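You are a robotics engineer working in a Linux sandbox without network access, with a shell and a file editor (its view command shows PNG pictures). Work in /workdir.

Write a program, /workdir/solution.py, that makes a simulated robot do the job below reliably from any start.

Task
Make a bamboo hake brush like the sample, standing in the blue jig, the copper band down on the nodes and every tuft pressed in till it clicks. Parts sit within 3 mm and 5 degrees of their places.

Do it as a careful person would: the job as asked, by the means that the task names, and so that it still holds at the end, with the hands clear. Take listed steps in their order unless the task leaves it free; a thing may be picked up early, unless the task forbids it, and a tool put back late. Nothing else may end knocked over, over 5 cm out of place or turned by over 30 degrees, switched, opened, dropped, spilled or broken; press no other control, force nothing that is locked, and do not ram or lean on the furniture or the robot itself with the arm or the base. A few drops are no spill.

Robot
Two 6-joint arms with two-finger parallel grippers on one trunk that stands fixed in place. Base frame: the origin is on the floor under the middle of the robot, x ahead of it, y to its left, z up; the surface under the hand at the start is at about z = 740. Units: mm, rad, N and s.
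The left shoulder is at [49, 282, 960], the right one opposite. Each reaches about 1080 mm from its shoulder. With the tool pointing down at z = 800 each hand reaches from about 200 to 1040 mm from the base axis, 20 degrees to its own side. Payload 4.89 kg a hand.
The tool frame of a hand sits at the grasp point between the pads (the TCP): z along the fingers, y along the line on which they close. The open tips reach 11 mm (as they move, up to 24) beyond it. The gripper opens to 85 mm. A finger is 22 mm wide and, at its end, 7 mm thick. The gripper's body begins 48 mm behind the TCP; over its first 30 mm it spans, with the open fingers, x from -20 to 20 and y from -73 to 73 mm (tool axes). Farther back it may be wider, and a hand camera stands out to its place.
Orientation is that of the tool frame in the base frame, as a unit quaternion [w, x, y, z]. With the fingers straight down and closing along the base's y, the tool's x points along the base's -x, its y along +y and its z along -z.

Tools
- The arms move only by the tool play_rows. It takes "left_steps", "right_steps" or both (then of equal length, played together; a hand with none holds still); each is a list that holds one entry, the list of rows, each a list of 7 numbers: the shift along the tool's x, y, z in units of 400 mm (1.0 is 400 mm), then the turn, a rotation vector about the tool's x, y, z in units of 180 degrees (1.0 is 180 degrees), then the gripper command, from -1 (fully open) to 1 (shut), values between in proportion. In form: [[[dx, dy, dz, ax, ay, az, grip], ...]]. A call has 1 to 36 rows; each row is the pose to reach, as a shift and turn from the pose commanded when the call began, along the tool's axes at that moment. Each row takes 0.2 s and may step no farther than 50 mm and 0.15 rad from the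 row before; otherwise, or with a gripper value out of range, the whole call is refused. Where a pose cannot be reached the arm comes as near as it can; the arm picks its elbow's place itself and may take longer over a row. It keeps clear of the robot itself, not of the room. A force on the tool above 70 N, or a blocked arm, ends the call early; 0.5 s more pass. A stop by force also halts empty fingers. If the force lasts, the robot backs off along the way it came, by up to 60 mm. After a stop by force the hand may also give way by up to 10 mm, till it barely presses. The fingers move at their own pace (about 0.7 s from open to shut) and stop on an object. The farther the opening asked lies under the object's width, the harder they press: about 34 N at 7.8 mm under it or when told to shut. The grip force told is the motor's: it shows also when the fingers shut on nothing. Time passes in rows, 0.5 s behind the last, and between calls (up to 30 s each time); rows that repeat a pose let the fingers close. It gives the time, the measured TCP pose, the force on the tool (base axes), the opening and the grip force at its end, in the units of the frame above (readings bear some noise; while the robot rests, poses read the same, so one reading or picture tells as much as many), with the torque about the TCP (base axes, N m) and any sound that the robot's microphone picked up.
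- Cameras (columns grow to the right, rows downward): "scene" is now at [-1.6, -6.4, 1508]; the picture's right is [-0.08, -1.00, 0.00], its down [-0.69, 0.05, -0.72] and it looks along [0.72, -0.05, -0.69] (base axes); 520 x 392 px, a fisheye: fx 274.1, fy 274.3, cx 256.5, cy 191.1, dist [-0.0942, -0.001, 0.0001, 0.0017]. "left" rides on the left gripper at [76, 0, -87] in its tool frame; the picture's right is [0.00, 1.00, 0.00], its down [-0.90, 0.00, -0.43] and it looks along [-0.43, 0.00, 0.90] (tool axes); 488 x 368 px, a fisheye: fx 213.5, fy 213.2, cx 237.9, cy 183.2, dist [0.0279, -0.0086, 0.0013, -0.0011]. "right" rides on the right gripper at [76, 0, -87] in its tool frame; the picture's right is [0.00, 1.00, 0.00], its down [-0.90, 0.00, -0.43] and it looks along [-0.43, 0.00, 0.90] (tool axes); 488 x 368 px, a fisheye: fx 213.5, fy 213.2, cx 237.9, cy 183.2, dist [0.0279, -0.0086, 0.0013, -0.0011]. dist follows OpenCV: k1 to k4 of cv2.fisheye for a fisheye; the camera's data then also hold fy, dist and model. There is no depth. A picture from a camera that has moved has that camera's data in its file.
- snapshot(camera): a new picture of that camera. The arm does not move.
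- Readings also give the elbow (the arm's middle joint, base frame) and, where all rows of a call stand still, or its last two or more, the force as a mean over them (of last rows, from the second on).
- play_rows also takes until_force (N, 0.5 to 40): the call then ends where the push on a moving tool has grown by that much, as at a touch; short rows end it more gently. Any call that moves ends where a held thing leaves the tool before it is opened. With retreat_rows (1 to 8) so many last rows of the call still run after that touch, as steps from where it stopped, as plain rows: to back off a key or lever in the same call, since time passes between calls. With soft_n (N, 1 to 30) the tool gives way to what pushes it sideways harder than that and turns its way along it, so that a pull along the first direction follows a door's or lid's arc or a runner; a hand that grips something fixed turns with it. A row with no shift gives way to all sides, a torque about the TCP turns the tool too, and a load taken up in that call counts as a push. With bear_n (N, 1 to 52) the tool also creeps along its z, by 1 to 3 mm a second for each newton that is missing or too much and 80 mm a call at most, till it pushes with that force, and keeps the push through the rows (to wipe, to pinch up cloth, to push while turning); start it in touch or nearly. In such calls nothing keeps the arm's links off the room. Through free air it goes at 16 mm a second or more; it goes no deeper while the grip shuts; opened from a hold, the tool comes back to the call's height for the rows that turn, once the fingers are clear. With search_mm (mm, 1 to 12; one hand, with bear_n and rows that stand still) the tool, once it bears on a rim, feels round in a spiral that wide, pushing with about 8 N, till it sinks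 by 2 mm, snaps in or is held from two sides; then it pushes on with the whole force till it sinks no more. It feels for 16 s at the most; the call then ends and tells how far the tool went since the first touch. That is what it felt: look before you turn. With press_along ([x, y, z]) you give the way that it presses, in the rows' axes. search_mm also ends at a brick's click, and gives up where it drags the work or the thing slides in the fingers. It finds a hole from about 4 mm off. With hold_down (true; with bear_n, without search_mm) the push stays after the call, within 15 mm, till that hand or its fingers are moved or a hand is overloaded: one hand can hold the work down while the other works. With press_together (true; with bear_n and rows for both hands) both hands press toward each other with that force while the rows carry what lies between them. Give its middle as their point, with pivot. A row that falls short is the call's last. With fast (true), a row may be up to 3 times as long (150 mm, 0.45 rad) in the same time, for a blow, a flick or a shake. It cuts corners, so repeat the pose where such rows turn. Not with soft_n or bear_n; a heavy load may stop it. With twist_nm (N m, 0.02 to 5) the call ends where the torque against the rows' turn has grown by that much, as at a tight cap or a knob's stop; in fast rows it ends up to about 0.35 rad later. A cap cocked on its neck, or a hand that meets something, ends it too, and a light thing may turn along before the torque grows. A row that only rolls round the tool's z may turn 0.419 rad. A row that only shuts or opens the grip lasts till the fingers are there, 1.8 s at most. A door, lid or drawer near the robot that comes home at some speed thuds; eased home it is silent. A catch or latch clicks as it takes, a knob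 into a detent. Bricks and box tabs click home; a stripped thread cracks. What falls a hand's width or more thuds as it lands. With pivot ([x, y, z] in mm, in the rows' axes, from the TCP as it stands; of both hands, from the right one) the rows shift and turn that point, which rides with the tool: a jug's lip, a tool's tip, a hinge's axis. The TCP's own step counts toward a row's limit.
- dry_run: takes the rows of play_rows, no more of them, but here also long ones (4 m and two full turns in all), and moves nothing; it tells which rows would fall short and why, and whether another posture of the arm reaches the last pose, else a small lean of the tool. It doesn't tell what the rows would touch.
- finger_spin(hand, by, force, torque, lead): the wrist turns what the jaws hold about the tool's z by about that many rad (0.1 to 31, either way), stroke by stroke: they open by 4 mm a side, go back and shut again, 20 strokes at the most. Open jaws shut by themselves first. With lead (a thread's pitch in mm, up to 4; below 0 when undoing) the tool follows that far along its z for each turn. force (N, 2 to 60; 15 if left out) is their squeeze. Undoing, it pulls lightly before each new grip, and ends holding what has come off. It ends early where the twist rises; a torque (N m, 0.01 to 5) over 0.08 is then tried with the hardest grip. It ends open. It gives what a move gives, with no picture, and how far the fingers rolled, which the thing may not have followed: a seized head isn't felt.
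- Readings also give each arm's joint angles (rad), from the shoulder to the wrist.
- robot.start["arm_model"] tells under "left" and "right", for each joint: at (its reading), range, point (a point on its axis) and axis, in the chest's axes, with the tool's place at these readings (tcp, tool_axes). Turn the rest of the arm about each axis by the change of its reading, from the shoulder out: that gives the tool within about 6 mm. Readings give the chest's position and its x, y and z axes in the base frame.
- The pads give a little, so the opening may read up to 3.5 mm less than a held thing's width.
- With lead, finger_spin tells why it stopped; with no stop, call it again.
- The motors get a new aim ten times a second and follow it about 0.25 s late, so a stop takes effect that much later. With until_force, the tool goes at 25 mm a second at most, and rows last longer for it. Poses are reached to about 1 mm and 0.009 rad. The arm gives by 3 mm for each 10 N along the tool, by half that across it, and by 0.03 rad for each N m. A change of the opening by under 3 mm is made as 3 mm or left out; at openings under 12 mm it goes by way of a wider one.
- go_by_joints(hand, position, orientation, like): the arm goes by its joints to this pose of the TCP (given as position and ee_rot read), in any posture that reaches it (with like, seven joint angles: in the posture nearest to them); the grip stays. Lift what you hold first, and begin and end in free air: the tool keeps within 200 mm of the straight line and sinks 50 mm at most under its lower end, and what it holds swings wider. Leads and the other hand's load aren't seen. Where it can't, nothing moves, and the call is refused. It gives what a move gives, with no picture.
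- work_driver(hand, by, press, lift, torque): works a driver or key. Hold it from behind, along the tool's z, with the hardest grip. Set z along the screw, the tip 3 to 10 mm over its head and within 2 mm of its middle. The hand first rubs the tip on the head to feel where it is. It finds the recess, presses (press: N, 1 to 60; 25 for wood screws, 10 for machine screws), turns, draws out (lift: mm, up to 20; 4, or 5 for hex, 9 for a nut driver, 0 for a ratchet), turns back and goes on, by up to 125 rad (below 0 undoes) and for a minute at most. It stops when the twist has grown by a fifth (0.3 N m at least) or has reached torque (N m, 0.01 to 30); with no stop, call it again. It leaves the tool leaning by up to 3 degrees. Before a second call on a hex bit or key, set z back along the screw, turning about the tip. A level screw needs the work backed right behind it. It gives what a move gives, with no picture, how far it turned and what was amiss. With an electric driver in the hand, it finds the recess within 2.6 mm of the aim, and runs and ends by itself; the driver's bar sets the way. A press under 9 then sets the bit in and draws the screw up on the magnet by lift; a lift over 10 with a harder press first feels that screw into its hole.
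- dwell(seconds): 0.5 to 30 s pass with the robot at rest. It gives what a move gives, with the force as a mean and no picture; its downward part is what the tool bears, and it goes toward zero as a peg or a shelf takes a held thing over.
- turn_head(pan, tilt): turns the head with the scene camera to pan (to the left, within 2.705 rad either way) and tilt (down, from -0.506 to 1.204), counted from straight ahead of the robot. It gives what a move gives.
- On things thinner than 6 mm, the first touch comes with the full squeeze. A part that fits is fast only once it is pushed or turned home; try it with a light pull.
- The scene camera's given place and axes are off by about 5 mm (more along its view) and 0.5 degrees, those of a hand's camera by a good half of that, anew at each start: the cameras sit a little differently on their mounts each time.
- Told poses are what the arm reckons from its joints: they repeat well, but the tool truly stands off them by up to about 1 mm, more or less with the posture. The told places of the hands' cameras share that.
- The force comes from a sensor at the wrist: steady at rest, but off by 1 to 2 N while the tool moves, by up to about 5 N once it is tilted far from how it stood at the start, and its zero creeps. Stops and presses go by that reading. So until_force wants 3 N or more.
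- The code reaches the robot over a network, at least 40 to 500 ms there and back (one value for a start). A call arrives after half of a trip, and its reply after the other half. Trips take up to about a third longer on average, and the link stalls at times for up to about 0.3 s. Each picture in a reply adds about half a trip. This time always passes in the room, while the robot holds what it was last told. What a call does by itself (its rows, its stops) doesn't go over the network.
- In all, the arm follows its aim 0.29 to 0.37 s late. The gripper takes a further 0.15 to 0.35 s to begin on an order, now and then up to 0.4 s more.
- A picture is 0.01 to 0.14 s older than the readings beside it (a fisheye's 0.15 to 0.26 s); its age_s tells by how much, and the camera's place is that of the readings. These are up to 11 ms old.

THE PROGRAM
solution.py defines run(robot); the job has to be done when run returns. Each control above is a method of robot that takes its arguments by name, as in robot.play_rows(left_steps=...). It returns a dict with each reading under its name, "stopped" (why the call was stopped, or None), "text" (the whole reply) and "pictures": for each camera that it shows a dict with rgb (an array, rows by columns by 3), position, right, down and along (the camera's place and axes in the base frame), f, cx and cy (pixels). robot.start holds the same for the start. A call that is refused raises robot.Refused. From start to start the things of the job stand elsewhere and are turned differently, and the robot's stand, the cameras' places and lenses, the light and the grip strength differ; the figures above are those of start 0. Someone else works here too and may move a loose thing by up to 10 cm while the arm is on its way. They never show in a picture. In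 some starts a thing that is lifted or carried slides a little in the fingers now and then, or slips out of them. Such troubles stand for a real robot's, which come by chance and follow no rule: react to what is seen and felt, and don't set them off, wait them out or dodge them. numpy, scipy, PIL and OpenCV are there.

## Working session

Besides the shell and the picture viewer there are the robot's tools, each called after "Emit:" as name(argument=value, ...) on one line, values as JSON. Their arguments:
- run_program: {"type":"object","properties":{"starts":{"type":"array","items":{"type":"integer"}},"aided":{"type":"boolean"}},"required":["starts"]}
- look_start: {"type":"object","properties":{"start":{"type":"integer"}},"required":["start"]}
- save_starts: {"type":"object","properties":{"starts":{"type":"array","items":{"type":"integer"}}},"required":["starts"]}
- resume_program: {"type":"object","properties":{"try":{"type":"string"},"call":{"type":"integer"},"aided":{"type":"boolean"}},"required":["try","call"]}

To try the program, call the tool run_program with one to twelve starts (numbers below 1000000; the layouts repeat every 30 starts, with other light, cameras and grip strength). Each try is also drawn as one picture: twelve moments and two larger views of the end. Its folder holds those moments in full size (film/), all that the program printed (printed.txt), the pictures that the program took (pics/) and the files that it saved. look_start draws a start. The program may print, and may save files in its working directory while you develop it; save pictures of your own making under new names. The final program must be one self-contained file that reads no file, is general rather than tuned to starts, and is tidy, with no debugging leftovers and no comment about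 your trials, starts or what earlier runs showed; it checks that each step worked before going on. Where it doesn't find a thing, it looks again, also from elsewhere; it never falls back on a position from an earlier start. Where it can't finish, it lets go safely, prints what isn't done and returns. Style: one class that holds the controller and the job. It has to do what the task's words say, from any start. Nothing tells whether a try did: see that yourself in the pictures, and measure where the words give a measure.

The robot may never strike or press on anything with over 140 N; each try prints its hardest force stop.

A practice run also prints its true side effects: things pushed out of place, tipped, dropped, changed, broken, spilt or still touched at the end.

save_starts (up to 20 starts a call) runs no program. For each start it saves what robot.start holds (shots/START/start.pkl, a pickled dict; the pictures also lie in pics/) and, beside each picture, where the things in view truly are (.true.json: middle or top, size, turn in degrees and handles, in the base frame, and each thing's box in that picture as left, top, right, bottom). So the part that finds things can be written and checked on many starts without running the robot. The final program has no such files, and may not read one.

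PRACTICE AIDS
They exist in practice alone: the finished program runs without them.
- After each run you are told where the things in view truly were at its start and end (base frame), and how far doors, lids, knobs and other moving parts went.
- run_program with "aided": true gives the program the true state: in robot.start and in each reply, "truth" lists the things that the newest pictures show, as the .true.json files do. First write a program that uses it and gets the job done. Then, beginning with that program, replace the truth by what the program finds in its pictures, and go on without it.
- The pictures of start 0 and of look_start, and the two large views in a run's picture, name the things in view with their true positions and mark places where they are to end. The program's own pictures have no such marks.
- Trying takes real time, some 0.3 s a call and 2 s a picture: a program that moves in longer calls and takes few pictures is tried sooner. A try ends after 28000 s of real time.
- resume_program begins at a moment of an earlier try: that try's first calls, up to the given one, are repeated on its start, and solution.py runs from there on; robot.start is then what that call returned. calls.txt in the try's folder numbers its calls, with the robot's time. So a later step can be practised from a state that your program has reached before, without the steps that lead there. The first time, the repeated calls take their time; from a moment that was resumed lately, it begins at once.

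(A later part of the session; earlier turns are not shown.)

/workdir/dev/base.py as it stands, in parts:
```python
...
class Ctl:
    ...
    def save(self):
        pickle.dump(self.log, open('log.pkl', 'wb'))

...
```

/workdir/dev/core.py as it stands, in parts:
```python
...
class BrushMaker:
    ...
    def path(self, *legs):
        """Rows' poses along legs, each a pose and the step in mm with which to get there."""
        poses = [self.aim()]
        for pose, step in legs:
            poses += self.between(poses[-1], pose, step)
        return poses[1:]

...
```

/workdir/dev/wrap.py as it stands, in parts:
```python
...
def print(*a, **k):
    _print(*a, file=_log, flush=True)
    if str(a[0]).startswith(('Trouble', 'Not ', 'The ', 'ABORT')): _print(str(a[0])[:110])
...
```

Emit:
run_program(starts=[315,321,322,323,325,328,300,302,304,307,311,319], aided=false)

```text
start 315: the program ran to its end; ended at 457 s after 198 calls; force stops 0; side effects: none; picture: runs/020_start315/film.png
truly, at the start (base frame, mm): walnut butt bar middle [802.0, 73.0, 763.0], turned -62.0 degrees; bamboo pipe middle [610.0, 325.0, 813.0], turned -90.0 degrees; bamboo pipe middle [610.0, 277.0, 813.0], turned -90.0 degrees; bamboo pipe middle [610.0, 229.0, 813.0], turned -90.0 degrees; bamboo pipe middle [610.0, 181.0, 813.0], turned -90.0 degrees; bamboo pipe middle [610.0, 133.0, 813.0], turned -90.0 degrees; copper band middle [719.0, -207.0, 756.0], turned 3.0 degrees; goat hair tuft middle [597.0, -393.0, 773.0], turned -44.0 degrees; goat hair tuft middle [579.0, -426.0, 773.0], turned 131.0 degrees; goat hair tuft middle [580.0, -97.0, 773.0], turned -7.0 degrees; goat hair tuft middle [610.0, -307.0, 780.0], turned -90.0 degrees; goat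 hair tuft middle [610.0, -355.0, 780.0], turned -90.0 degrees; bamboo sample brush middle [770.0, -320.0, 835.0], turned -90.0 degrees; iron brush jig middle [650.0, -15.0, 762.0], turned -90.0 degrees; brush parts board middle [650.0, -15.0, 758.0], turned -90.0 degrees; yellow painting smock middle [689.0, 582.0, 772.0], its own corners (two of the hem, then the upper outer ends) [[684.0, 661.0, 741.0], [694.0, 589.0, 741.0], [591.0, 533.0, 741.0], [766.0, 637.0, 741.0]], the middle of its top edge [667.0, 499.0, 745.0], 20% lying open
truly, at the end (base frame, mm): walnut butt bar middle [651.0, -15.0, 777.0], turned -90.0 degrees; bamboo pipe middle [650.0, 18.0, 827.0], turned -92.0 degrees; bamboo pipe middle [650.0, 1.0, 827.0], turned -90.0 degrees; bamboo pipe middle [651.0, -15.0, 827.0], turned -90.0 degrees; bamboo pipe middle [651.0, -32.0, 827.0], turned -90.0 degrees; bamboo pipe middle [651.0, -48.0, 827.0], turned -90.0 degrees; copper band middle [650.0, -15.0, 846.0], turned 91.0 degrees; goat hair tuft middle [651.0, -32.0, 903.0], turned -45.0 degrees; goat hair tuft middle [652.0, -48.0, 903.0], turned 134.0 degrees; goat hair tuft middle [649.0, 18.0, 903.0], turned -15.0 degrees; goat hair tuft middle [650.0, 1.0, 903.0], turned -90.0 degrees; goat hair tuft middle [651.0, -15.0, 903.0], turned -90.0 degrees; yellow painting smock middle [689.0, 582.0, 772.0], its own corners (two of the hem, then the upper outer ends) [[684.0, 661.0, 741.0], [694.0, 589.0, 741.0], [591.0, 533.0, 741.0], [766.0, 637.0, 741.0]], the middle of its top edge [667.0, 499.0, 745.0], 20% lying open; bamboo sample brush middle [770.0, -320.0, 835.0], turned -90.0 degrees
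The brush is made.

start 321: the program ran to its end; ended at 437 s after 204 calls; force stops 0; side effects: none; picture: runs/020_start321/film.png
truly, at the start (base frame, mm): walnut butt bar middle [792.0, 20.0, 763.0], turned 88.0 degrees; bamboo pipe middle [610.0, 225.0, 813.0], turned -90.0 degrees; bamboo pipe middle [610.0, 177.0, 813.0], turned -90.0 degrees; bamboo pipe middle [610.0, 129.0, 813.0], turned -90.0 degrees; bamboo pipe middle [610.0, 81.0, 813.0], turned -90.0 degrees; bamboo pipe middle [610.0, 33.0, 813.0], turned -90.0 degrees; copper band middle [776.0, -214.0, 756.0], turned -146.0 degrees; goat hair tuft middle [527.0, -141.0, 773.0], turned 67.0 degrees; goat hair tuft middle [589.0, -140.0, 773.0], turned 11.0 degrees; goat hair tuft middle [610.0, -359.0, 780.0], turned -90.0 degrees; goat hair tuft middle [589.0, -541.0, 773.0], turned 172.0 degrees; goat hair tuft middle [579.0, -468.0, 773.0], turned 113.0 degrees; bamboo sample brush middle [770.0, -420.0, 835.0], turned -90.0 degrees; iron brush jig middle [650.0, -115.0, 762.0], turned -90.0 degrees; yellow painting smock middle [689.0, 482.0, 772.0], its own corners (two of the hem, then the upper outer ends) [[684.0, 561.0, 741.0], [694.0, 489.0, 741.0], [591.0, 433.0, 741.0], [766.0, 537.0, 741.0]], the middle of its top edge [667.0, 399.0, 745.0], 20% lying open; brush parts board middle [650.0, -115.0, 758.0], turned -90.0 degrees
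truly, at the end (base frame, mm): walnut butt bar middle [650.0, -114.0, 777.0], turned 90.0 degrees; bamboo pipe middle [650.0, -81.0, 827.0], turned -87.0 degrees; bamboo pipe middle [650.0, -98.0, 827.0], turned -88.0 degrees; bamboo pipe middle [650.0, -114.0, 827.0], turned -89.0 degrees; bamboo pipe middle [650.0, -131.0, 827.0], turned -90.0 degrees; bamboo pipe middle [650.0, -147.0, 827.0], turned -127.0 degrees; copper band middle [649.0, -114.0, 846.0], turned -90.0 degrees; goat hair tuft middle [650.0, -81.0, 903.0], turned 72.0 degrees; goat hair tuft middle [649.0, -98.0, 903.0], turned 14.0 degrees; goat hair tuft middle [650.0, -114.0, 903.0], turned -90.0 degrees; goat hair tuft middle [650.0, -147.0, 903.0], turned 166.0 degrees; goat hair tuft middle [650.0, -131.0, 903.0], turned 90.0 degrees; yellow painting smock middle [689.0, 482.0, 772.0], its own corners (two of the hem, then the upper outer ends) [[684.0, 561.0, 741.0], [694.0, 489.0, 741.0], [591.0, 433.0, 741.0], [766.0, 537.0, 741.0]], the middle of its top edge [667.0, 399.0, 745.0], 20% lying open; bamboo sample brush middle [770.0, -420.0, 835.0], turned -90.0 degrees
The brush is made.

start 322: the program ran to its end; ended at 482 s after 216 calls; force stops 0; side effects: none; picture: runs/020_start322/film.png
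truly, at the start (base frame, mm): walnut butt bar middle [818.0, 31.0, 763.0], turned -179.0 degrees; bamboo pipe middle [660.0, 225.0, 813.0], turned -90.0 degrees; bamboo pipe middle [660.0, 177.0, 813.0], turned -90.0 degrees; bamboo pipe middle [660.0, 129.0, 813.0], turned -90.0 degrees; bamboo pipe middle [660.0, 81.0, 813.0], turned -90.0 degrees; bamboo pipe middle [660.0, 33.0, 813.0], turned -90.0 degrees; copper band middle [854.0, -30.0, 756.0], turned -10.0 degrees; goat hair tuft middle [568.0, -139.0, 773.0], turned 168.0 degrees; goat hair tuft middle [625.0, -181.0, 773.0], turned 110.0 degrees; goat hair tuft middle [660.0, -359.0, 780.0], turned -90.0 degrees; goat hair tuft middle [654.0, -503.0, 773.0], turned 39.0 degrees; goat hair tuft middle [660.0, -455.0, 780.0], turned -90.0 degrees; bamboo sample brush middle [820.0, -420.0, 835.0], turned -90.0 degrees; iron brush jig middle [700.0, -115.0, 762.0], turned -90.0 degrees; brush parts board middle [700.0, -115.0, 758.0], turned -90.0 degrees; yellow painting smock middle [739.0, 482.0, 772.0], its own corners (two of the hem, then the upper outer ends) [[734.0, 561.0, 741.0], [744.0, 489.0, 741.0], [641.0, 433.0, 741.0], [816.0, 537.0, 741.0]], the middle of its top edge [717.0, 399.0, 745.0], 20% lying open
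truly, at the end (base frame, mm): walnut butt bar middle [701.0, -114.0, 777.0], turned -90.0 degrees; bamboo pipe middle [700.0, -81.0, 827.0], turned -89.0 degrees; bamboo pipe middle [700.0, -97.0, 827.0], turned -90.0 degrees; bamboo pipe middle [701.0, -114.0, 827.0], turned -90.0 degrees; bamboo pipe middle [701.0, -130.0, 827.0], turned -90.0 degrees; bamboo pipe middle [701.0, -147.0, 827.0], turned -89.0 degrees; copper band middle [700.0, -114.0, 846.0], turned -90.0 degrees; goat hair tuft middle [700.0, -97.0, 903.0], turned 167.0 degrees; goat hair tuft middle [700.0, -81.0, 903.0], turned 125.0 degrees; goat hair tuft middle [701.0, -114.0, 903.0], turned -90.0 degrees; goat hair tuft middle [701.0, -147.0, 903.0], turned 41.0 degrees; goat hair tuft middle [701.0, -130.0, 903.0], turned -90.0 degrees; yellow painting smock middle [739.0, 482.0, 772.0], its own corners (two of the hem, then the upper outer ends) [[734.0, 561.0, 741.0], [744.0, 489.0, 741.0], [641.0, 433.0, 741.0], [816.0, 537.0, 741.0]], the middle of its top edge [717.0, 399.0, 745.0], 20% lying open
Trouble: the bar has slid in the fingers and needs a new grip.
Trouble: the band has slid in the fingers and needs a new grip.
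The brush is made.

start 323: the program ran to its end; ended at 451 s after 191 calls; force stops 0; side effects: none; picture: runs/020_start323/film.png
truly, at the start (base frame, mm): walnut butt bar middle [819.0, 114.0, 763.0], turned -40.0 degrees; bamboo pipe middle [610.0, 325.0, 813.0], turned -90.0 degrees; bamboo pipe middle [610.0, 277.0, 813.0], turned -90.0 degrees; bamboo pipe middle [610.0, 229.0, 813.0], turned -90.0 degrees; bamboo pipe middle [610.0, 181.0, 813.0], turned -90.0 degrees; bamboo pipe middle [610.0, 133.0, 813.0], turned -90.0 degrees; copper band middle [781.0, -158.0, 756.0], turned -40.0 degrees; goat hair tuft middle [573.0, -95.0, 773.0], turned -149.0 degrees; goat hair tuft middle [518.0, -56.0, 773.0], turned -157.0 degrees; goat hair tuft middle [610.0, -259.0, 780.0], turned -90.0 degrees; goat hair tuft middle [607.0, -126.0, 773.0], turned 140.0 degrees; goat hair tuft middle [605.0, -395.0, 773.0], turned 138.0 degrees; bamboo sample brush middle [770.0, -320.0, 835.0], turned -90.0 degrees; iron brush jig middle [650.0, -15.0, 762.0], turned -90.0 degrees; brush parts board middle [650.0, -15.0, 758.0], turned -90.0 degrees; yellow painting smock middle [689.0, 582.0, 772.0], its own corners (two of the hem, then the upper outer ends) [[684.0, 661.0, 741.0], [694.0, 589.0, 741.0], [591.0, 533.0, 741.0], [766.0, 637.0, 741.0]], the middle of its top edge [667.0, 499.0, 745.0], 20% lying open
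truly, at the end (base frame, mm): walnut butt bar middle [650.0, -15.0, 777.0], turned -91.0 degrees; bamboo pipe middle [650.0, 17.0, 827.0], turned -90.0 degrees; bamboo pipe middle [650.0, 1.0, 827.0], turned -93.0 degrees; bamboo pipe middle [650.0, -15.0, 827.0], turned -94.0 degrees; bamboo pipe middle [650.0, -32.0, 827.0], turned -90.0 degrees; bamboo pipe middle [650.0, -48.0, 827.0], turned -92.0 degrees; copper band middle [650.0, -15.0, 846.0], turned -91.0 degrees; goat hair tuft middle [650.0, 17.0, 903.0], turned -149.0 degrees; goat hair tuft middle [650.0, -16.0, 903.0], turned -163.0 degrees; goat hair tuft middle [650.0, -32.0, 903.0], turned -90.0 degrees; goat hair tuft middle [650.0, 1.0, 903.0], turned 135.0 degrees; goat hair tuft middle [649.0, -47.0, 903.0], turned 136.0 degrees; yellow painting smock middle [689.0, 582.0, 772.0], its own corners (two of the hem, then the upper outer ends) [[684.0, 661.0, 741.0], [694.0, 589.0, 741.0], [591.0, 533.0, 741.0], [766.0, 637.0, 741.0]], the middle of its top edge [667.0, 499.0, 745.0], 20% lying open; bamboo sample brush middle [770.0, -320.0, 835.0], turned -90.0 degrees
The brush is made.

start 325: the program ran to its end; ended at 521 s after 236 calls; force stops 0; side effects: none; picture: runs/020_start325/film.png
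truly, at the start (base frame, mm): walnut butt bar middle [796.0, 270.0, 763.0], turned 93.0 degrees; bamboo pipe middle [610.0, 425.0, 813.0], turned -90.0 degrees; bamboo pipe middle [610.0, 377.0, 813.0], turned -90.0 degrees; bamboo pipe middle [610.0, 329.0, 813.0], turned -90.0 degrees; bamboo pipe middle [610.0, 281.0, 813.0], turned -90.0 degrees; bamboo pipe middle [610.0, 233.0, 813.0], turned -90.0 degrees; copper band middle [737.0, -48.0, 756.0], turned 176.0 degrees; goat hair tuft middle [579.0, -275.0, 773.0], turned 85.0 degrees; goat hair tuft middle [562.0, 53.0, 773.0], turned -86.0 degrees; goat hair tuft middle [599.0, -8.0, 756.0], turned -177.0 degrees; goat hair tuft middle [610.0, -207.0, 780.0], turned -90.0 degrees; goat hair tuft middle [609.0, -335.0, 773.0], turned -177.0 degrees; bamboo sample brush middle [770.0, -220.0, 835.0], turned -90.0 degrees; iron brush jig middle [650.0, 85.0, 762.0], turned -90.0 degrees; brush parts board middle [650.0, 85.0, 758.0], turned -90.0 degrees; yellow painting smock middle [689.0, 682.0, 772.0], its own corners (two of the hem, then the upper outer ends) [[684.0, 761.0, 741.0], [694.0, 689.0, 741.0], [591.0, 633.0, 741.0], [766.0, 737.0, 741.0]], the middle of its top edge [667.0, 599.0, 745.0], 20% lying open
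truly, at the end (base frame, mm): walnut butt bar middle [650.0, 84.0, 777.0], turned 90.0 degrees; bamboo pipe middle [650.0, 117.0, 827.0], turned -91.0 degrees; bamboo pipe middle [650.0, 101.0, 827.0], turned -71.0 degrees; bamboo pipe middle [650.0, 84.0, 827.0], turned -90.0 degrees; bamboo pipe middle [650.0, 68.0, 827.0], turned -91.0 degrees; bamboo pipe middle [649.0, 51.0, 827.0], turned -88.0 degrees; copper band middle [650.0, 84.0, 846.0], turned 89.0 degrees; goat hair tuft middle [650.0, 68.0, 903.0], turned 76.0 degrees; goat hair tuft middle [651.0, 117.0, 903.0], turned -44.0 degrees; goat hair tuft middle [650.0, 101.0, 903.0], turned 166.0 degrees; goat hair tuft middle [650.0, 84.0, 903.0], turned -90.0 degrees; goat hair tuft middle [649.0, 52.0, 903.0], turned -175.0 degrees; yellow painting smock middle [689.0, 682.0, 772.0], its own corners (two of the hem, then the upper outer ends) [[684.0, 761.0, 741.0], [694.0, 689.0, 741.0], [591.0, 633.0, 741.0], [766.0, 737.0, 741.0]], the middle of its top edge [667.0, 599.0, 745.0], 20% lying open
Trouble: the band has slid in the fingers and needs a new grip.
The brush is made.

start 328: the program ran to its end; ended at 534 s after 241 calls; force stops 0; side effects: none; picture: runs/020_start328/film.png
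truly, at the start (base frame, mm): walnut butt bar middle [769.0, -216.0, 763.0], turned -14.0 degrees; bamboo pipe middle [610.0, 275.0, 813.0], turned -90.0 degrees; bamboo pipe middle [610.0, 227.0, 813.0], turned -90.0 degrees; bamboo pipe middle [610.0, 179.0, 813.0], turned -90.0 degrees; bamboo pipe middle [610.0, 131.0, 813.0], turned -90.0 degrees; bamboo pipe middle [610.0, 83.0, 813.0], turned -90.0 degrees; copper band middle [664.0, -198.0, 756.0], turned 121.0 degrees; goat hair tuft middle [610.0, -213.0, 780.0], turned -90.0 degrees; goat hair tuft middle [610.0, -261.0, 780.0], turned -90.0 degrees; goat hair tuft middle [578.0, -133.0, 773.0], turned -116.0 degrees; goat hair tuft middle [610.0, -357.0, 780.0], turned -90.0 degrees; goat hair tuft middle [579.0, -452.0, 773.0], turned -142.0 degrees; bamboo sample brush middle [770.0, -370.0, 835.0], turned -90.0 degrees; iron brush jig middle [650.0, -65.0, 762.0], turned -90.0 degrees; brush parts board middle [650.0, -65.0, 758.0], turned -90.0 degrees
truly, at the end (base frame, mm): walnut butt bar middle [649.0, -65.0, 777.0], turned -90.0 degrees; bamboo pipe middle [649.0, -32.0, 827.0], turned -64.0 degrees; bamboo pipe middle [649.0, -49.0, 827.0], turned -69.0 degrees; bamboo pipe middle [649.0, -65.0, 827.0], turned -67.0 degrees; bamboo pipe middle [649.0, -81.0, 827.0], turned -89.0 degrees; bamboo pipe middle [650.0, -97.0, 827.0], turned -89.0 degrees; copper band middle [649.0, -65.0, 846.0], turned 90.0 degrees; goat hair tuft middle [649.0, -32.0, 903.0], turned -91.0 degrees; goat hair tuft middle [649.0, -49.0, 903.0], turned -91.0 degrees; goat hair tuft middle [649.0, -97.0, 903.0], turned 75.0 degrees; goat hair tuft middle [649.0, -65.0, 903.0], turned -90.0 degrees; goat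 hair tuft middle [650.0, -82.0, 903.0], turned -141.0 degrees; yellow painting smock middle [689.0, 532.0, 772.0], its own corners (two of the hem, then the upper outer ends) [[684.0, 611.0, 741.0], [694.0, 539.0, 741.0], [591.0, 483.0, 741.0], [766.0, 587.0, 741.0]], the middle of its top edge [667.0, 449.0, 745.0], 20% lying open; bamboo sample brush middle [770.0, -370.0, 835.0], turned -90.0 degrees
Trouble: the part slipped out of the fingers.
Trouble: the part slipped out of the fingers.
The brush is made.

start 300: the program ran to its end; ended at 476 s after 211 calls; force stops 0; side effects: none; picture: runs/020_start300/film.png
truly, at the start (base frame, mm): walnut butt bar middle [794.0, -99.0, 763.0], turned -153.0 degrees; bamboo pipe middle [610.0, 325.0, 813.0], turned -90.0 degrees; bamboo pipe middle [610.0, 277.0, 813.0], turned -90.0 degrees; bamboo pipe middle [610.0, 229.0, 813.0], turned -90.0 degrees; bamboo pipe middle [610.0, 181.0, 813.0], turned -90.0 degrees; bamboo pipe middle [610.0, 133.0, 813.0], turned -90.0 degrees; copper band middle [714.0, -192.0, 756.0], turned -139.0 degrees; goat hair tuft middle [570.0, -348.0, 773.0], turned 123.0 degrees; goat hair tuft middle [527.0, -37.0, 773.0], turned -169.0 degrees; goat hair tuft middle [523.0, -74.0, 773.0], turned -157.0 degrees; goat hair tuft middle [606.0, -409.0, 756.0], turned -10.0 degrees; goat hair tuft middle [587.0, -419.0, 773.0], turned 93.0 degrees; bamboo sample brush middle [770.0, -320.0, 835.0], turned -90.0 degrees; iron brush jig middle [650.0, -15.0, 762.0], turned -90.0 degrees; brush parts board middle [650.0, -15.0, 758.0], turned -90.0 degrees
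truly, at the end (base frame, mm): walnut butt bar middle [649.0, -15.0, 777.0], turned -90.0 degrees; bamboo pipe middle [649.0, 18.0, 827.0], turned -89.0 degrees; bamboo pipe middle [649.0, 1.0, 827.0], turned -92.0 degrees; bamboo pipe middle [649.0, -16.0, 827.0], turned -89.0 degrees; bamboo pipe middle [649.0, -32.0, 827.0], turned -89.0 degrees; bamboo pipe middle [649.0, -48.0, 827.0], turned -90.0 degrees; copper band middle [649.0, -15.0, 846.0], turned -90.0 degrees; goat hair tuft middle [649.0, -32.0, 903.0], turned 124.0 degrees; goat hair tuft middle [649.0, 18.0, 903.0], turned -168.0 degrees; goat hair tuft middle [649.0, 1.0, 903.0], turned -161.0 degrees; goat hair tuft middle [650.0, -48.0, 903.0], turned 60.0 degrees; goat hair tuft middle [649.0, -16.0, 903.0], turned 94.0 degrees; yellow painting smock middle [689.0, 582.0, 772.0], its own corners (two of the hem, then the upper outer ends) [[684.0, 661.0, 741.0], [694.0, 589.0, 741.0], [591.0, 533.0, 741.0], [766.0, 637.0, 741.0]], the middle of its top edge [667.0, 499.0, 745.0], 20% lying open; bamboo sample brush middle [770.0, -320.0, 835.0], turned -90.0 degrees
The brush is made.

start 302: the program ran to its end; ended at 452 s after 205 calls; force stops 0; side effects: none; picture: runs/020_start302/film.png
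truly, at the start (base frame, mm): walnut butt bar middle [669.0, 115.0, 763.0], turned -97.0 degrees; bamboo pipe middle [610.0, 275.0, 813.0], turned -90.0 degrees; bamboo pipe middle [610.0, 227.0, 813.0], turned -90.0 degrees; bamboo pipe middle [610.0, 179.0, 813.0], turned -90.0 degrees; bamboo pipe middle [610.0, 131.0, 813.0], turned -90.0 degrees; bamboo pipe middle [610.0, 83.0, 813.0], turned -90.0 degrees; copper band middle [778.0, -128.0, 756.0], turned -106.0 degrees; goat hair tuft middle [542.0, -95.0, 773.0], turned 13.0 degrees; goat hair tuft middle [577.0, -388.0, 773.0], turned 176.0 degrees; goat hair tuft middle [610.0, -309.0, 780.0], turned -90.0 degrees; goat hair tuft middle [608.0, -448.0, 773.0], turned 127.0 degrees; goat hair tuft middle [614.0, -491.0, 773.0], turned -144.0 degrees; bamboo sample brush middle [770.0, -370.0, 835.0], turned -90.0 degrees; iron brush jig middle [650.0, -65.0, 762.0], turned -90.0 degrees
truly, at the end (base frame, mm): walnut butt bar middle [650.0, -64.0, 777.0], turned -90.0 degrees; bamboo pipe middle [649.0, -31.0, 827.0], turned -90.0 degrees; bamboo pipe middle [649.0, -48.0, 827.0], turned -90.0 degrees; bamboo pipe middle [649.0, -80.0, 827.0], turned -88.0 degrees; bamboo pipe middle [649.0, -64.0, 827.0], turned -91.0 degrees; bamboo pipe middle [650.0, -97.0, 827.0], turned -90.0 degrees; copper band middle [649.0, -65.0, 846.0], turned -90.0 degrees; goat hair tuft middle [649.0, -32.0, 903.0], turned 13.0 degrees; goat hair tuft middle [649.0, -64.0, 903.0], turned 175.0 degrees; goat hair tuft middle [649.0, -48.0, 903.0], turned -90.0 degrees; goat hair tuft middle [649.0, -80.0, 903.0], turned 129.0 degrees; goat hair tuft middle [649.0, -97.0, 903.0], turned -143.0 degrees; yellow painting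 smock middle [689.0, 532.0, 772.0], its own corners (two of the hem, then the upper outer ends) [[684.0, 611.0, 741.0], [694.0, 539.0, 741.0], [591.0, 483.0, 741.0], [766.0, 587.0, 741.0]], the middle of its top edge [667.0, 449.0, 745.0], 20% lying open; bamboo sample brush middle [770.0, -370.0, 835.0], turned -90.0 degrees
The brush is made.

start 304: the program ran to its end; ended at 514 s after 214 calls; force stops 0; side effects: none; picture: runs/020_start304/film.png
truly, at the start (base frame, mm): walnut butt bar middle [683.0, 165.0, 763.0], turned -118.0 degrees; bamboo pipe middle [610.0, 325.0, 813.0], turned -90.0 degrees; bamboo pipe middle [610.0, 277.0, 813.0], turned -90.0 degrees; bamboo pipe middle [610.0, 229.0, 813.0], turned -90.0 degrees; bamboo pipe middle [610.0, 181.0, 813.0], turned -90.0 degrees; bamboo pipe middle [610.0, 133.0, 813.0], turned -90.0 degrees; copper band middle [783.0, -8.0, 756.0], turned 46.0 degrees; goat hair tuft middle [606.0, -408.0, 773.0], turned -37.0 degrees; goat hair tuft middle [610.0, -211.0, 780.0], turned -90.0 degrees; goat hair tuft middle [610.0, -259.0, 780.0], turned -90.0 degrees; goat hair tuft middle [610.0, -307.0, 780.0], turned -90.0 degrees; goat hair tuft middle [610.0, -355.0, 780.0], turned -90.0 degrees; bamboo sample brush middle [770.0, -320.0, 835.0], turned -90.0 degrees; iron brush jig middle [650.0, -15.0, 762.0], turned -90.0 degrees; brush parts board middle [650.0, -15.0, 758.0], turned -90.0 degrees; yellow painting smock middle [689.0, 582.0, 772.0], its own corners (two of the hem, then the upper outer ends) [[684.0, 661.0, 741.0], [694.0, 589.0, 741.0], [591.0, 533.0, 741.0], [766.0, 637.0, 741.0]], the middle of its top edge [667.0, 499.0, 745.0], 20% lying open
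truly, at the end (base frame, mm): walnut butt bar middle [649.0, -16.0, 777.0], turned -90.0 degrees; bamboo pipe middle [649.0, 17.0, 827.0], turned -67.0 degrees; bamboo pipe middle [649.0, 0.0, 827.0], turned -90.0 degrees; bamboo pipe middle [649.0, -16.0, 827.0], turned -90.0 degrees; bamboo pipe middle [649.0, -33.0, 827.0], turned -89.0 degrees; bamboo pipe middle [649.0, -49.0, 827.0], turned -92.0 degrees; copper band middle [649.0, -16.0, 846.0], turned 90.0 degrees; goat hair tuft middle [650.0, -49.0, 903.0], turned -41.0 degrees; goat hair tuft middle [649.0, 17.0, 903.0], turned -90.0 degrees; goat hair tuft middle [649.0, 0.0, 903.0], turned -90.0 degrees; goat hair tuft middle [649.0, -16.0, 903.0], turned -90.0 degrees; goat hair tuft middle [649.0, -33.0, 903.0], turned -90.0 degrees; yellow painting smock middle [689.0, 582.0, 772.0], its own corners (two of the hem, then the upper outer ends) [[684.0, 661.0, 741.0], [694.0, 589.0, 741.0], [591.0, 533.0, 741.0], [766.0, 637.0, 741.0]], the middle of its top edge [667.0, 499.0, 745.0], 20% lying open; bamboo sample brush middle [770.0, -320.0, 835.0], turned -90.0 degrees
Trouble: the bar has slid in the fingers and needs a new grip.
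The brush is made.

start 307: the program ran to its end; ended at 502 s after 202 calls; force stops 0; side effects: none; picture: runs/020_start307/film.png
truly, at the start (base frame, mm): walnut butt bar middle [863.0, 107.0, 763.0], turned 119.0 degrees; bamboo pipe middle [710.0, 375.0, 813.0], turned -90.0 degrees; bamboo pipe middle [710.0, 327.0, 813.0], turned -90.0 degrees; bamboo pipe middle [710.0, 279.0, 813.0], turned -90.0 degrees; bamboo pipe middle [710.0, 231.0, 813.0], turned -90.0 degrees; bamboo pipe middle [710.0, 183.0, 813.0], turned -90.0 degrees; copper band middle [855.0, -91.0, 756.0], turned -160.0 degrees; goat hair tuft middle [710.0, -113.0, 780.0], turned -90.0 degrees; goat hair tuft middle [710.0, -161.0, 780.0], turned -90.0 degrees; goat hair tuft middle [697.0, -347.0, 773.0], turned 89.0 degrees; goat hair tuft middle [675.0, -383.0, 773.0], turned 105.0 degrees; goat hair tuft middle [657.0, -309.0, 756.0], turned -94.0 degrees; bamboo sample brush middle [870.0, -270.0, 835.0], turned -90.0 degrees; iron brush jig middle [750.0, 35.0, 762.0], turned -90.0 degrees; brush parts board middle [750.0, 35.0, 758.0], turned -90.0 degrees
truly, at the end (base frame, mm): walnut butt bar middle [750.0, 35.0, 777.0], turned 90.0 degrees; bamboo pipe middle [750.0, 67.0, 827.0], turned -90.0 degrees; bamboo pipe middle [750.0, 51.0, 827.0], turned -90.0 degrees; bamboo pipe middle [750.0, 34.0, 827.0], turned -90.0 degrees; bamboo pipe middle [750.0, 18.0, 827.0], turned -91.0 degrees; bamboo pipe middle [751.0, 2.0, 827.0], turned -90.0 degrees; copper band middle [750.0, 34.0, 846.0], turned -89.0 degrees; goat hair tuft middle [750.0, 67.0, 903.0], turned -90.0 degrees; goat hair tuft middle [750.0, 51.0, 903.0], turned -90.0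 degrees; goat hair tuft middle [751.0, 18.0, 903.0], turned 88.0 degrees; goat hair tuft middle [751.0, 2.0, 903.0], turned 105.0 degrees; goat hair tuft middle [751.0, 34.0, 903.0], turned -151.0 degrees
The brush is made.

start 311: the program ran to its end; ended at 422 s after 185 calls; force stops 0; side effects: none; picture: runs/020_start311/film.png
truly, at the start (base frame, mm): walnut butt bar middle [792.0, 189.0, 763.0], turned 61.0 degrees; bamboo pipe middle [610.0, 325.0, 813.0], turned -90.0 degrees; bamboo pipe middle [610.0, 277.0, 813.0], turned -90.0 degrees; bamboo pipe middle [610.0, 229.0, 813.0], turned -90.0 degrees; bamboo pipe middle [610.0, 181.0, 813.0], turned -90.0 degrees; bamboo pipe middle [610.0, 133.0, 813.0], turned -90.0 degrees; copper band middle [801.0, -40.0, 756.0], turned 78.0 degrees; goat hair tuft middle [610.0, -163.0, 780.0], turned -90.0 degrees; goat hair tuft middle [571.0, -377.0, 773.0], turned -138.0 degrees; goat hair tuft middle [610.0, -259.0, 780.0], turned -90.0 degrees; goat hair tuft middle [595.0, -429.0, 773.0], turned 121.0 degrees; goat hair tuft middle [610.0, -123.0, 773.0], turned -90.0 degrees; bamboo sample brush middle [770.0, -320.0, 835.0], turned -90.0 degrees; iron brush jig middle [650.0, -15.0, 762.0], turned -90.0 degrees; brush parts board middle [650.0, -15.0, 758.0], turned -90.0 degrees; yellow painting smock middle [689.0, 582.0, 772.0], its own corners (two of the hem, then the upper outer ends) [[684.0, 661.0, 741.0], [694.0, 589.0, 741.0], [591.0, 533.0, 741.0], [766.0, 637.0, 741.0]], the middle of its top edge [667.0, 499.0, 745.0], 20% lying open
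truly, at the end (base frame, mm): walnut butt bar middle [650.0, -15.0, 777.0], turned 90.0 degrees; bamboo pipe middle [649.0, 18.0, 827.0], turned -90.0 degrees; bamboo pipe middle [649.0, 1.0, 827.0], turned -62.0 degrees; bamboo pipe middle [649.0, -14.0, 827.0], turned -89.0 degrees; bamboo pipe middle [649.0, -32.0, 827.0], turned -87.0 degrees; bamboo pipe middle [649.0, -48.0, 827.0], turned -88.0 degrees; copper band middle [649.0, -15.0, 846.0], turned 90.0 degrees; goat hair tuft middle [649.0, 1.0, 903.0], turned -90.0 degrees; goat hair tuft middle [649.0, -32.0, 903.0], turned -136.0 degrees; goat hair tuft middle [649.0, -14.0, 903.0], turned -90.0 degrees; goat hair tuft middle [649.0, -48.0, 903.0], turned 121.0 degrees; goat hair tuft middle [649.0, 18.0, 903.0], turned -90.0 degrees; yellow painting smock middle [689.0, 582.0, 772.0], its own corners (two of the hem, then the upper outer ends) [[684.0, 661.0, 741.0], [694.0, 589.0, 741.0], [591.0, 533.0, 741.0], [766.0, 637.0, 741.0]], the middle of its top edge [667.0, 499.0, 745.0], 20% lying open; bamboo sample brush middle [770.0, -320.0, 835.0], turned -90.0 degrees
The brush is made.

start 319: the program ran to its end; ended at 432 s after 196 calls; force stops 0; side effects: none; picture: runs/020_start319/film.png
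truly, at the start (base frame, mm): walnut butt bar middle [779.0, 130.0, 763.0], turned -84.0 degrees; bamboo pipe middle [710.0, 325.0, 813.0], turned -90.0 degrees; bamboo pipe middle [710.0, 277.0, 813.0], turned -90.0 degrees; bamboo pipe middle [710.0, 229.0, 813.0], turned -90.0 degrees; bamboo pipe middle [710.0, 181.0, 813.0], turned -90.0 degrees; bamboo pipe middle [710.0, 133.0, 813.0], turned -90.0 degrees; copper band middle [870.0, 114.0, 756.0], turned -90.0 degrees; goat hair tuft middle [645.0, -74.0, 773.0], turned -166.0 degrees; goat hair tuft middle [710.0, -211.0, 780.0], turned -90.0 degrees; goat hair tuft middle [681.0, -78.0, 773.0], turned 48.0 degrees; goat hair tuft middle [710.0, -427.0, 773.0], turned 71.0 degrees; goat hair tuft middle [710.0, -355.0, 780.0], turned -90.0 degrees; iron brush jig middle [750.0, -15.0, 762.0], turned -90.0 degrees; brush parts board middle [750.0, -15.0, 758.0], turned -90.0 degrees; yellow painting smock middle [789.0, 582.0, 772.0], its own corners (two of the hem, then the upper outer ends) [[784.0, 661.0, 741.0], [794.0, 589.0, 741.0], [691.0, 533.0, 741.0], [866.0, 637.0, 741.0]], the middle of its top edge [767.0, 499.0, 745.0], 20% lying open; bamboo sample brush middle [870.0, -320.0, 835.0], turned -90.0 degrees
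truly, at the end (base frame, mm): walnut butt bar middle [750.0, -14.0, 777.0], turned -90.0 degrees; bamboo pipe middle [749.0, 18.0, 827.0], turned -90.0 degrees; bamboo pipe middle [750.0, 2.0, 827.0], turned -89.0 degrees; bamboo pipe middle [750.0, -14.0, 827.0], turned -90.0 degrees; bamboo pipe middle [750.0, -31.0, 827.0], turned -90.0 degrees; bamboo pipe middle [750.0, -47.0, 827.0], turned -89.0 degrees; copper band middle [749.0, -14.0, 846.0], turned -90.0 degrees; goat hair tuft middle [749.0, 2.0, 903.0], turned -166.0 degrees; goat hair tuft middle [750.0, -14.0, 903.0], turned -90.0 degrees; goat hair tuft middle [749.0, 18.0, 903.0], turned 108.0 degrees; goat hair tuft middle [750.0, -47.0, 903.0], turned 71.0 degrees; goat hair tuft middle [750.0, -31.0, 903.0], turned -90.0 degrees
The brush is made.
```

```bash
cd /workdir && md5sum solution.py dev/final_020.py && ls runs/020_start328 && head -20 runs/020_start328/calls.txt | cut -c1-220 && for d in runs/020_start*; do echo "$d snaps: $(grep -ci 'snap\b' $d/calls.txt) thuds: $(grep -ci thud $d/calls.txt) | $(tr '\n' ' ' < $d/printed.txt)"; done
```

```text
84c258bdb1c6c811decdd21e7f866962  solution.py
84c258bdb1c6c811decdd21e7f866962  dev/final_020.py
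calls.txt
film
film.png
pics
printed.txt
solution.py
1 2.1 s play_rows
2 4.1 s play_rows
3 4.3 s snapshot
4 8.2 s play_rows
5 8.4 s snapshot
6 10.3 s play_rows
7 10.5 s snapshot
8 14.5 s play_rows
9 14.7 s snapshot
10 18.6 s play_rows
11 18.8 s snapshot
12 22.6 s play_rows
13 25.1 s play_rows
14 32.7 s play_rows
15 34.3 s play_rows
16 34.5 s snapshot
17 38.5 s play_rows
18 38.6 s snapshot
19 41.6 s play_rows
20 45.4 s play_rows
runs/020_start300 snaps: 0 thuds: 0 | The brush is made. 
runs/020_start302 snaps: 0 thuds: 0 | The brush is made. 
runs/020_start304 snaps: 0 thuds: 0 | Trouble: the bar has slid in the fingers and needs a new grip. The brush is made. 
runs/020_start307 snaps: 0 thuds: 0 | The brush is made. 
runs/020_start311 snaps: 0 thuds: 0 | The brush is made. 
runs/020_start315 snaps: 0 thuds: 0 | The brush is made. 
runs/020_start319 snaps: 0 thuds: 0 | The brush is made. 
runs/020_start321 snaps: 0 thuds: 0 | The brush is made. 
runs/020_start322 snaps: 0 thuds: 0 | Trouble: the bar has slid in the fingers and needs a new grip. Trouble: the band has slid in the fingers and needs a new grip. The brush is made. 
runs/020_start323 snaps: 0 thuds: 0 | The brush is made. 
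runs/020_start325 snaps: 0 thuds: 0 | Trouble: the band has slid in the fingers and needs a new grip. The brush is made. 
runs/020_start328 snaps: 0 thuds: 0 | Trouble: the part slipped out of the fingers. Trouble: the part slipped out of the fingers. The brush is made. 
```

View /workdir/runs/020_start328/film.png

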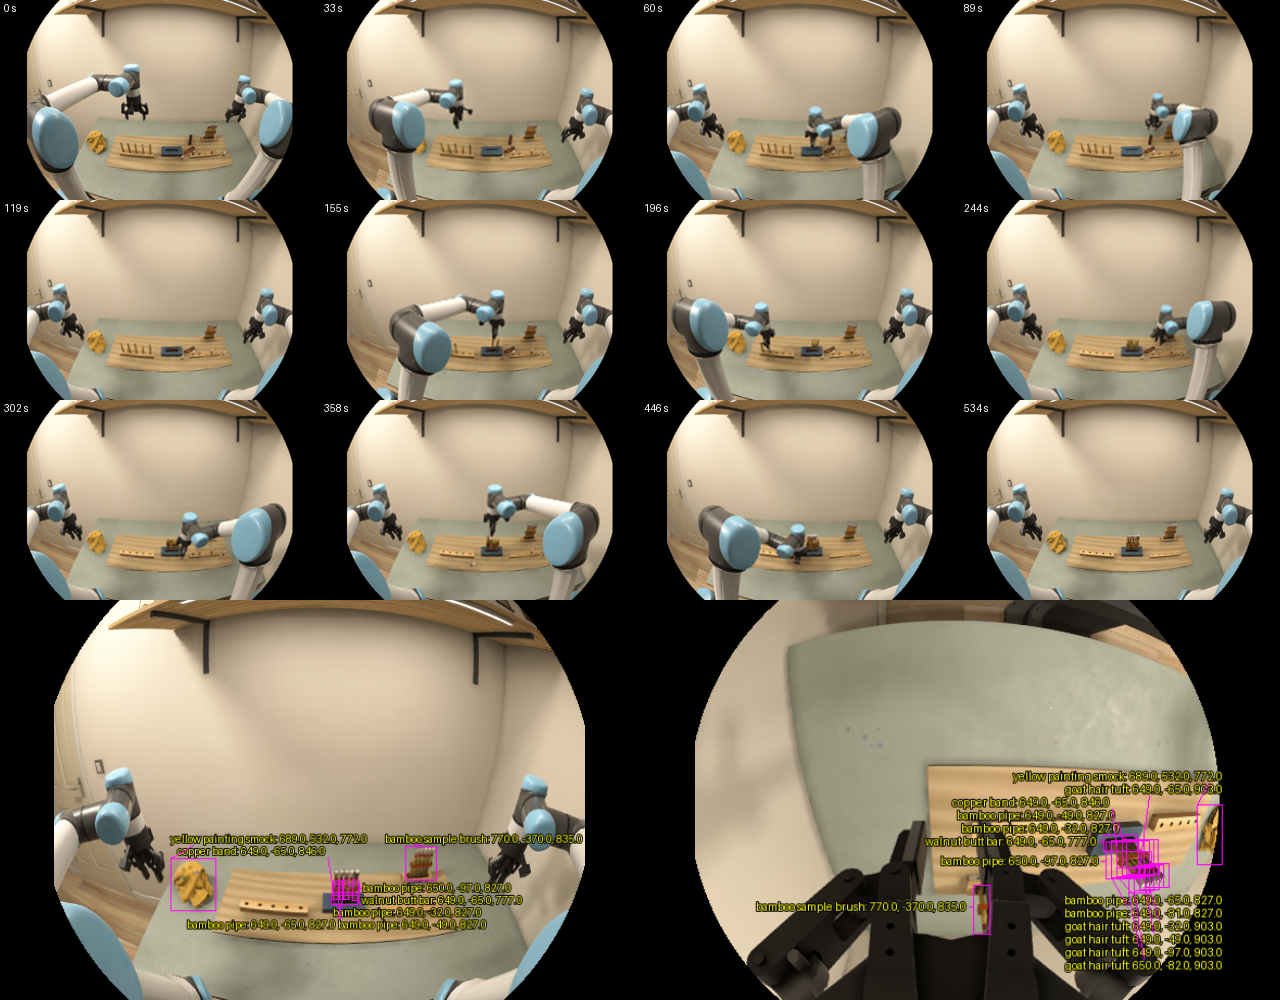

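```bash
cd /workdir && mkdir -p v && python3 - <<'E'
import glob,os
from PIL import Image, ImageDraw
ds=sorted(glob.glob('runs/020_start*'))
W,H=400,302
im=Image.new('RGB',(4*W,3*H))
for k,d in enumerate(ds):
    ps=sorted(p for p in glob.glob(d+'/pics/*.png') if 'scene' not in p)
    t=Image.open(ps[-1]).convert('RGB').crop((119,20,359,201)).resize((W,H),Image.LANCZOS)
    ImageDraw.Draw(t).text((4,4),d[-3:]+' '+os.path.basename(ps[-1]),fill=(255,0,0))
    im.paste(t,(k%4*W,k//4*H))
im.save('v/ends020.png')
ps=sorted(p for p in glob.glob('runs/020_start328/pics/*.png') if 'scene' not in p)
print(len(ps),[os.path.basename(p) for p in ps])
sel=ps[-54:]
W,H=216,163
im=Image.new('RGB',(9*W,6*H))
for k,p in enumerate(sel):
    t=Image.open(p).convert('RGB').crop((60,20,420,292)).resize((W,H),Image.LANCZOS)
    ImageDraw.Draw(t).text((4,4),os.path.basename(p)[:-4],fill=(255,0,0))
    im.paste(t,(k%9*W,k//9*H))
im.save('v/seq328.png')
E
```

```text
74 ['000_left.png', '000_right.png', '003_left.png', '006_left.png', '008_left.png', '011_left.png', '013_left.png', '020_left.png', '023_left.png', '027_right.png', '029_right.png', '032_right.png', '034_right.png', '040_right.png', '042_right.png', '045_right.png', '048_right.png', '050_right.png', '053_right.png', '058_right.png', '064_right.png', '068_left.png', '070_left.png', '075_left.png', '081_left.png', '084_left.png', '089_left.png', '095_left.png', '097_left.png', '102_left.png', '108_left.png', '110_left.png', '115_left.png', '121_left.png', '123_left.png', '128_left.png', '134_left.png', '138_right.png', '140_right.png', '144_right.png', '150_right.png', '152_right.png', '157_right.png', '163_right.png', '165_right.png', '168_right.png', '173_right.png', '175_right.png', '178_right.png', '180_right.png', '184_right.png',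 '191_right.png', '193_right.png', '197_right.png', '204_right.png', '206_right.png', '211_right.png', '218_right.png', '220_right.png', '224_right.png', '232_left.png', '234_left.png', '238_left.png', '244_left.png', '246_left.png', '252_left.png', '254_left.png', '256_left.png', '258_left.png', '262_left.png', '268_left.png', '270_left.png', '274_left.png', '281_left.png']
```

View /workdir/v/ends020.png

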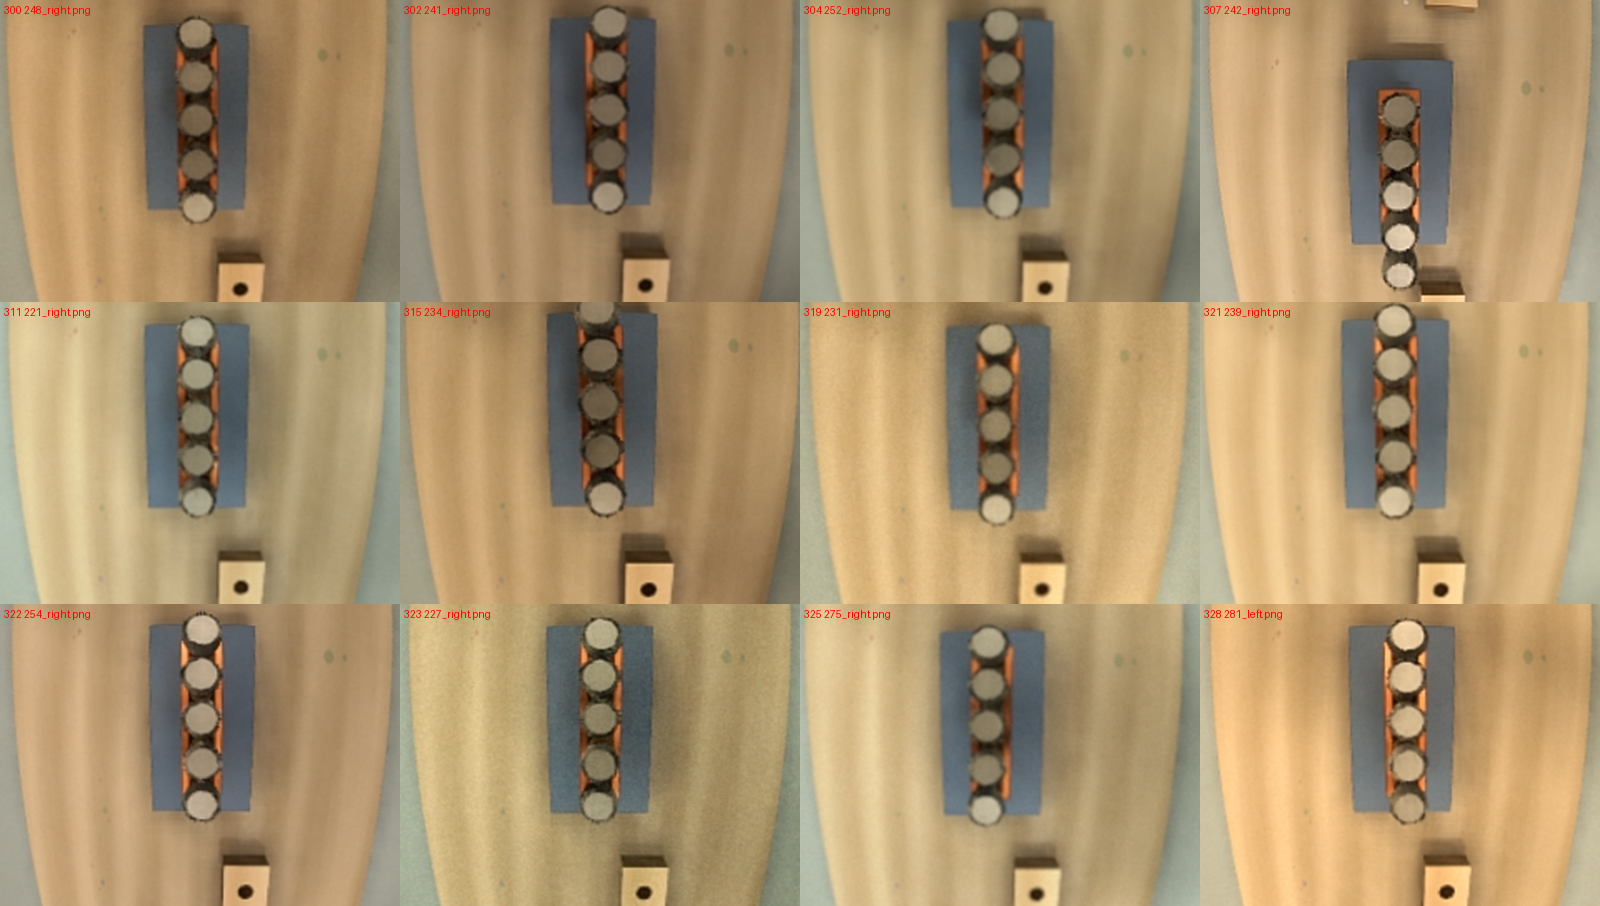

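View /workdir/v/seq328.png

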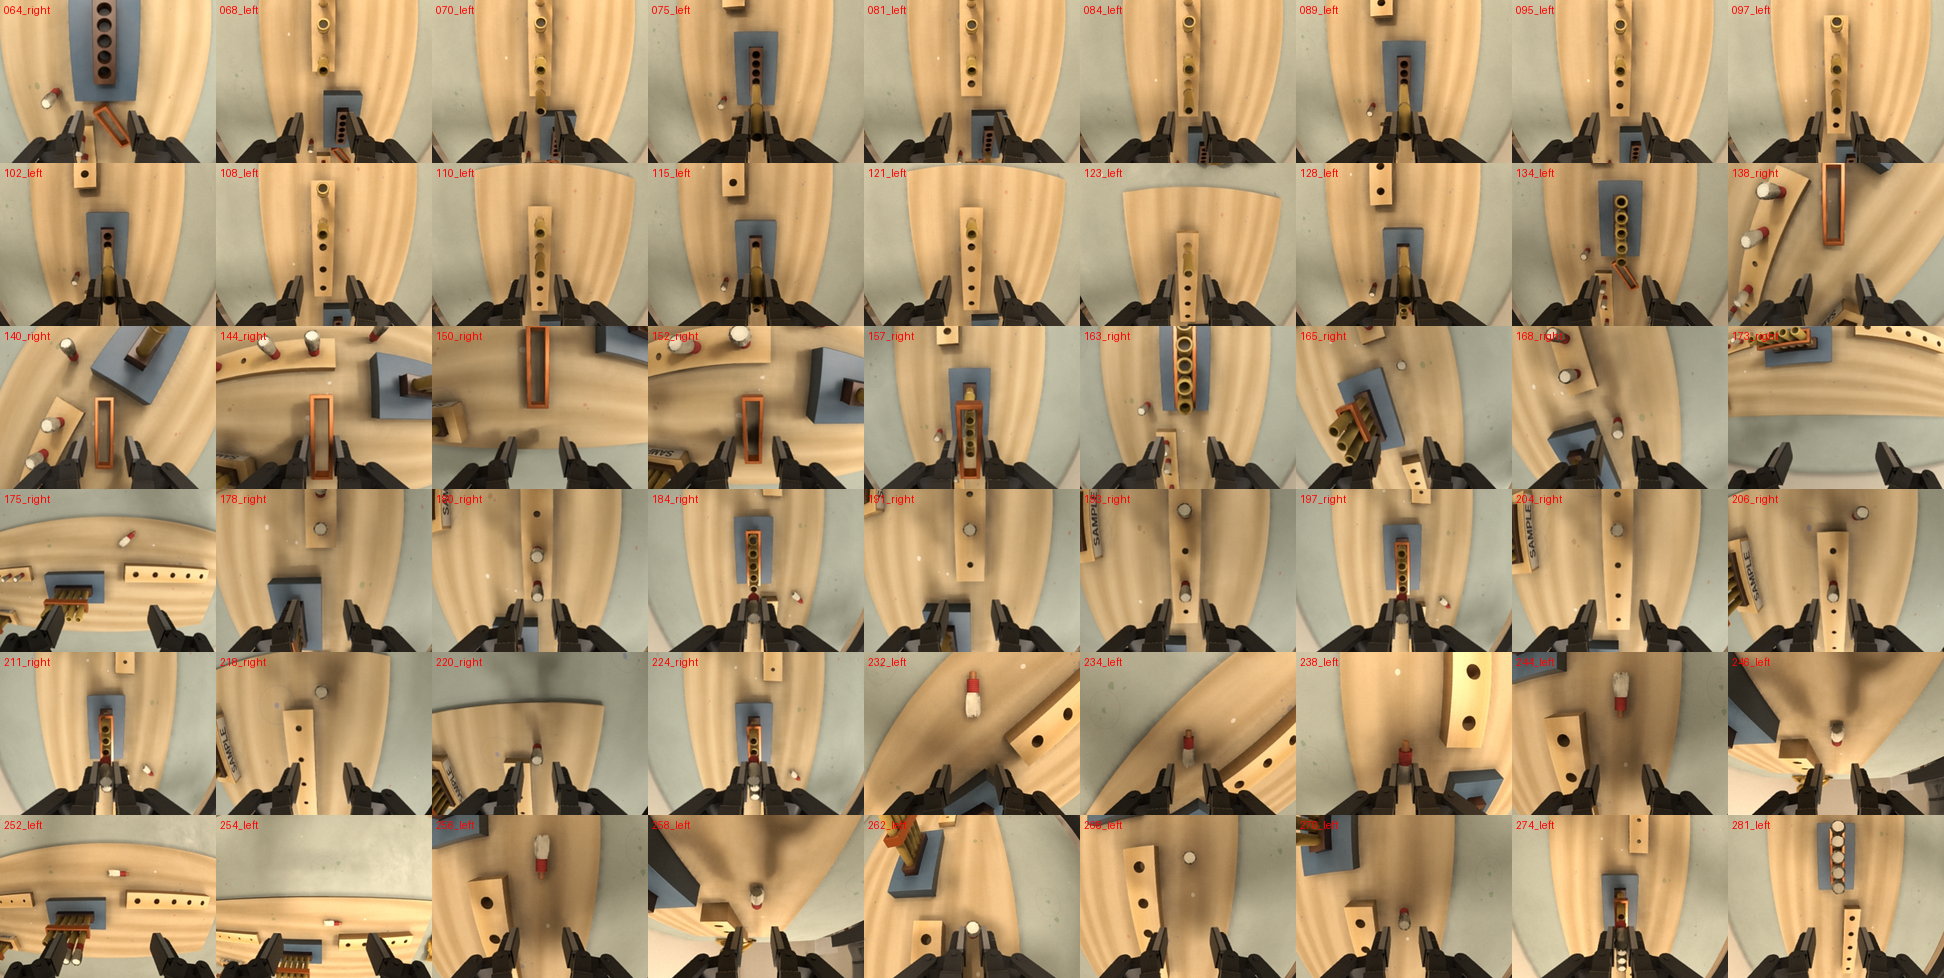

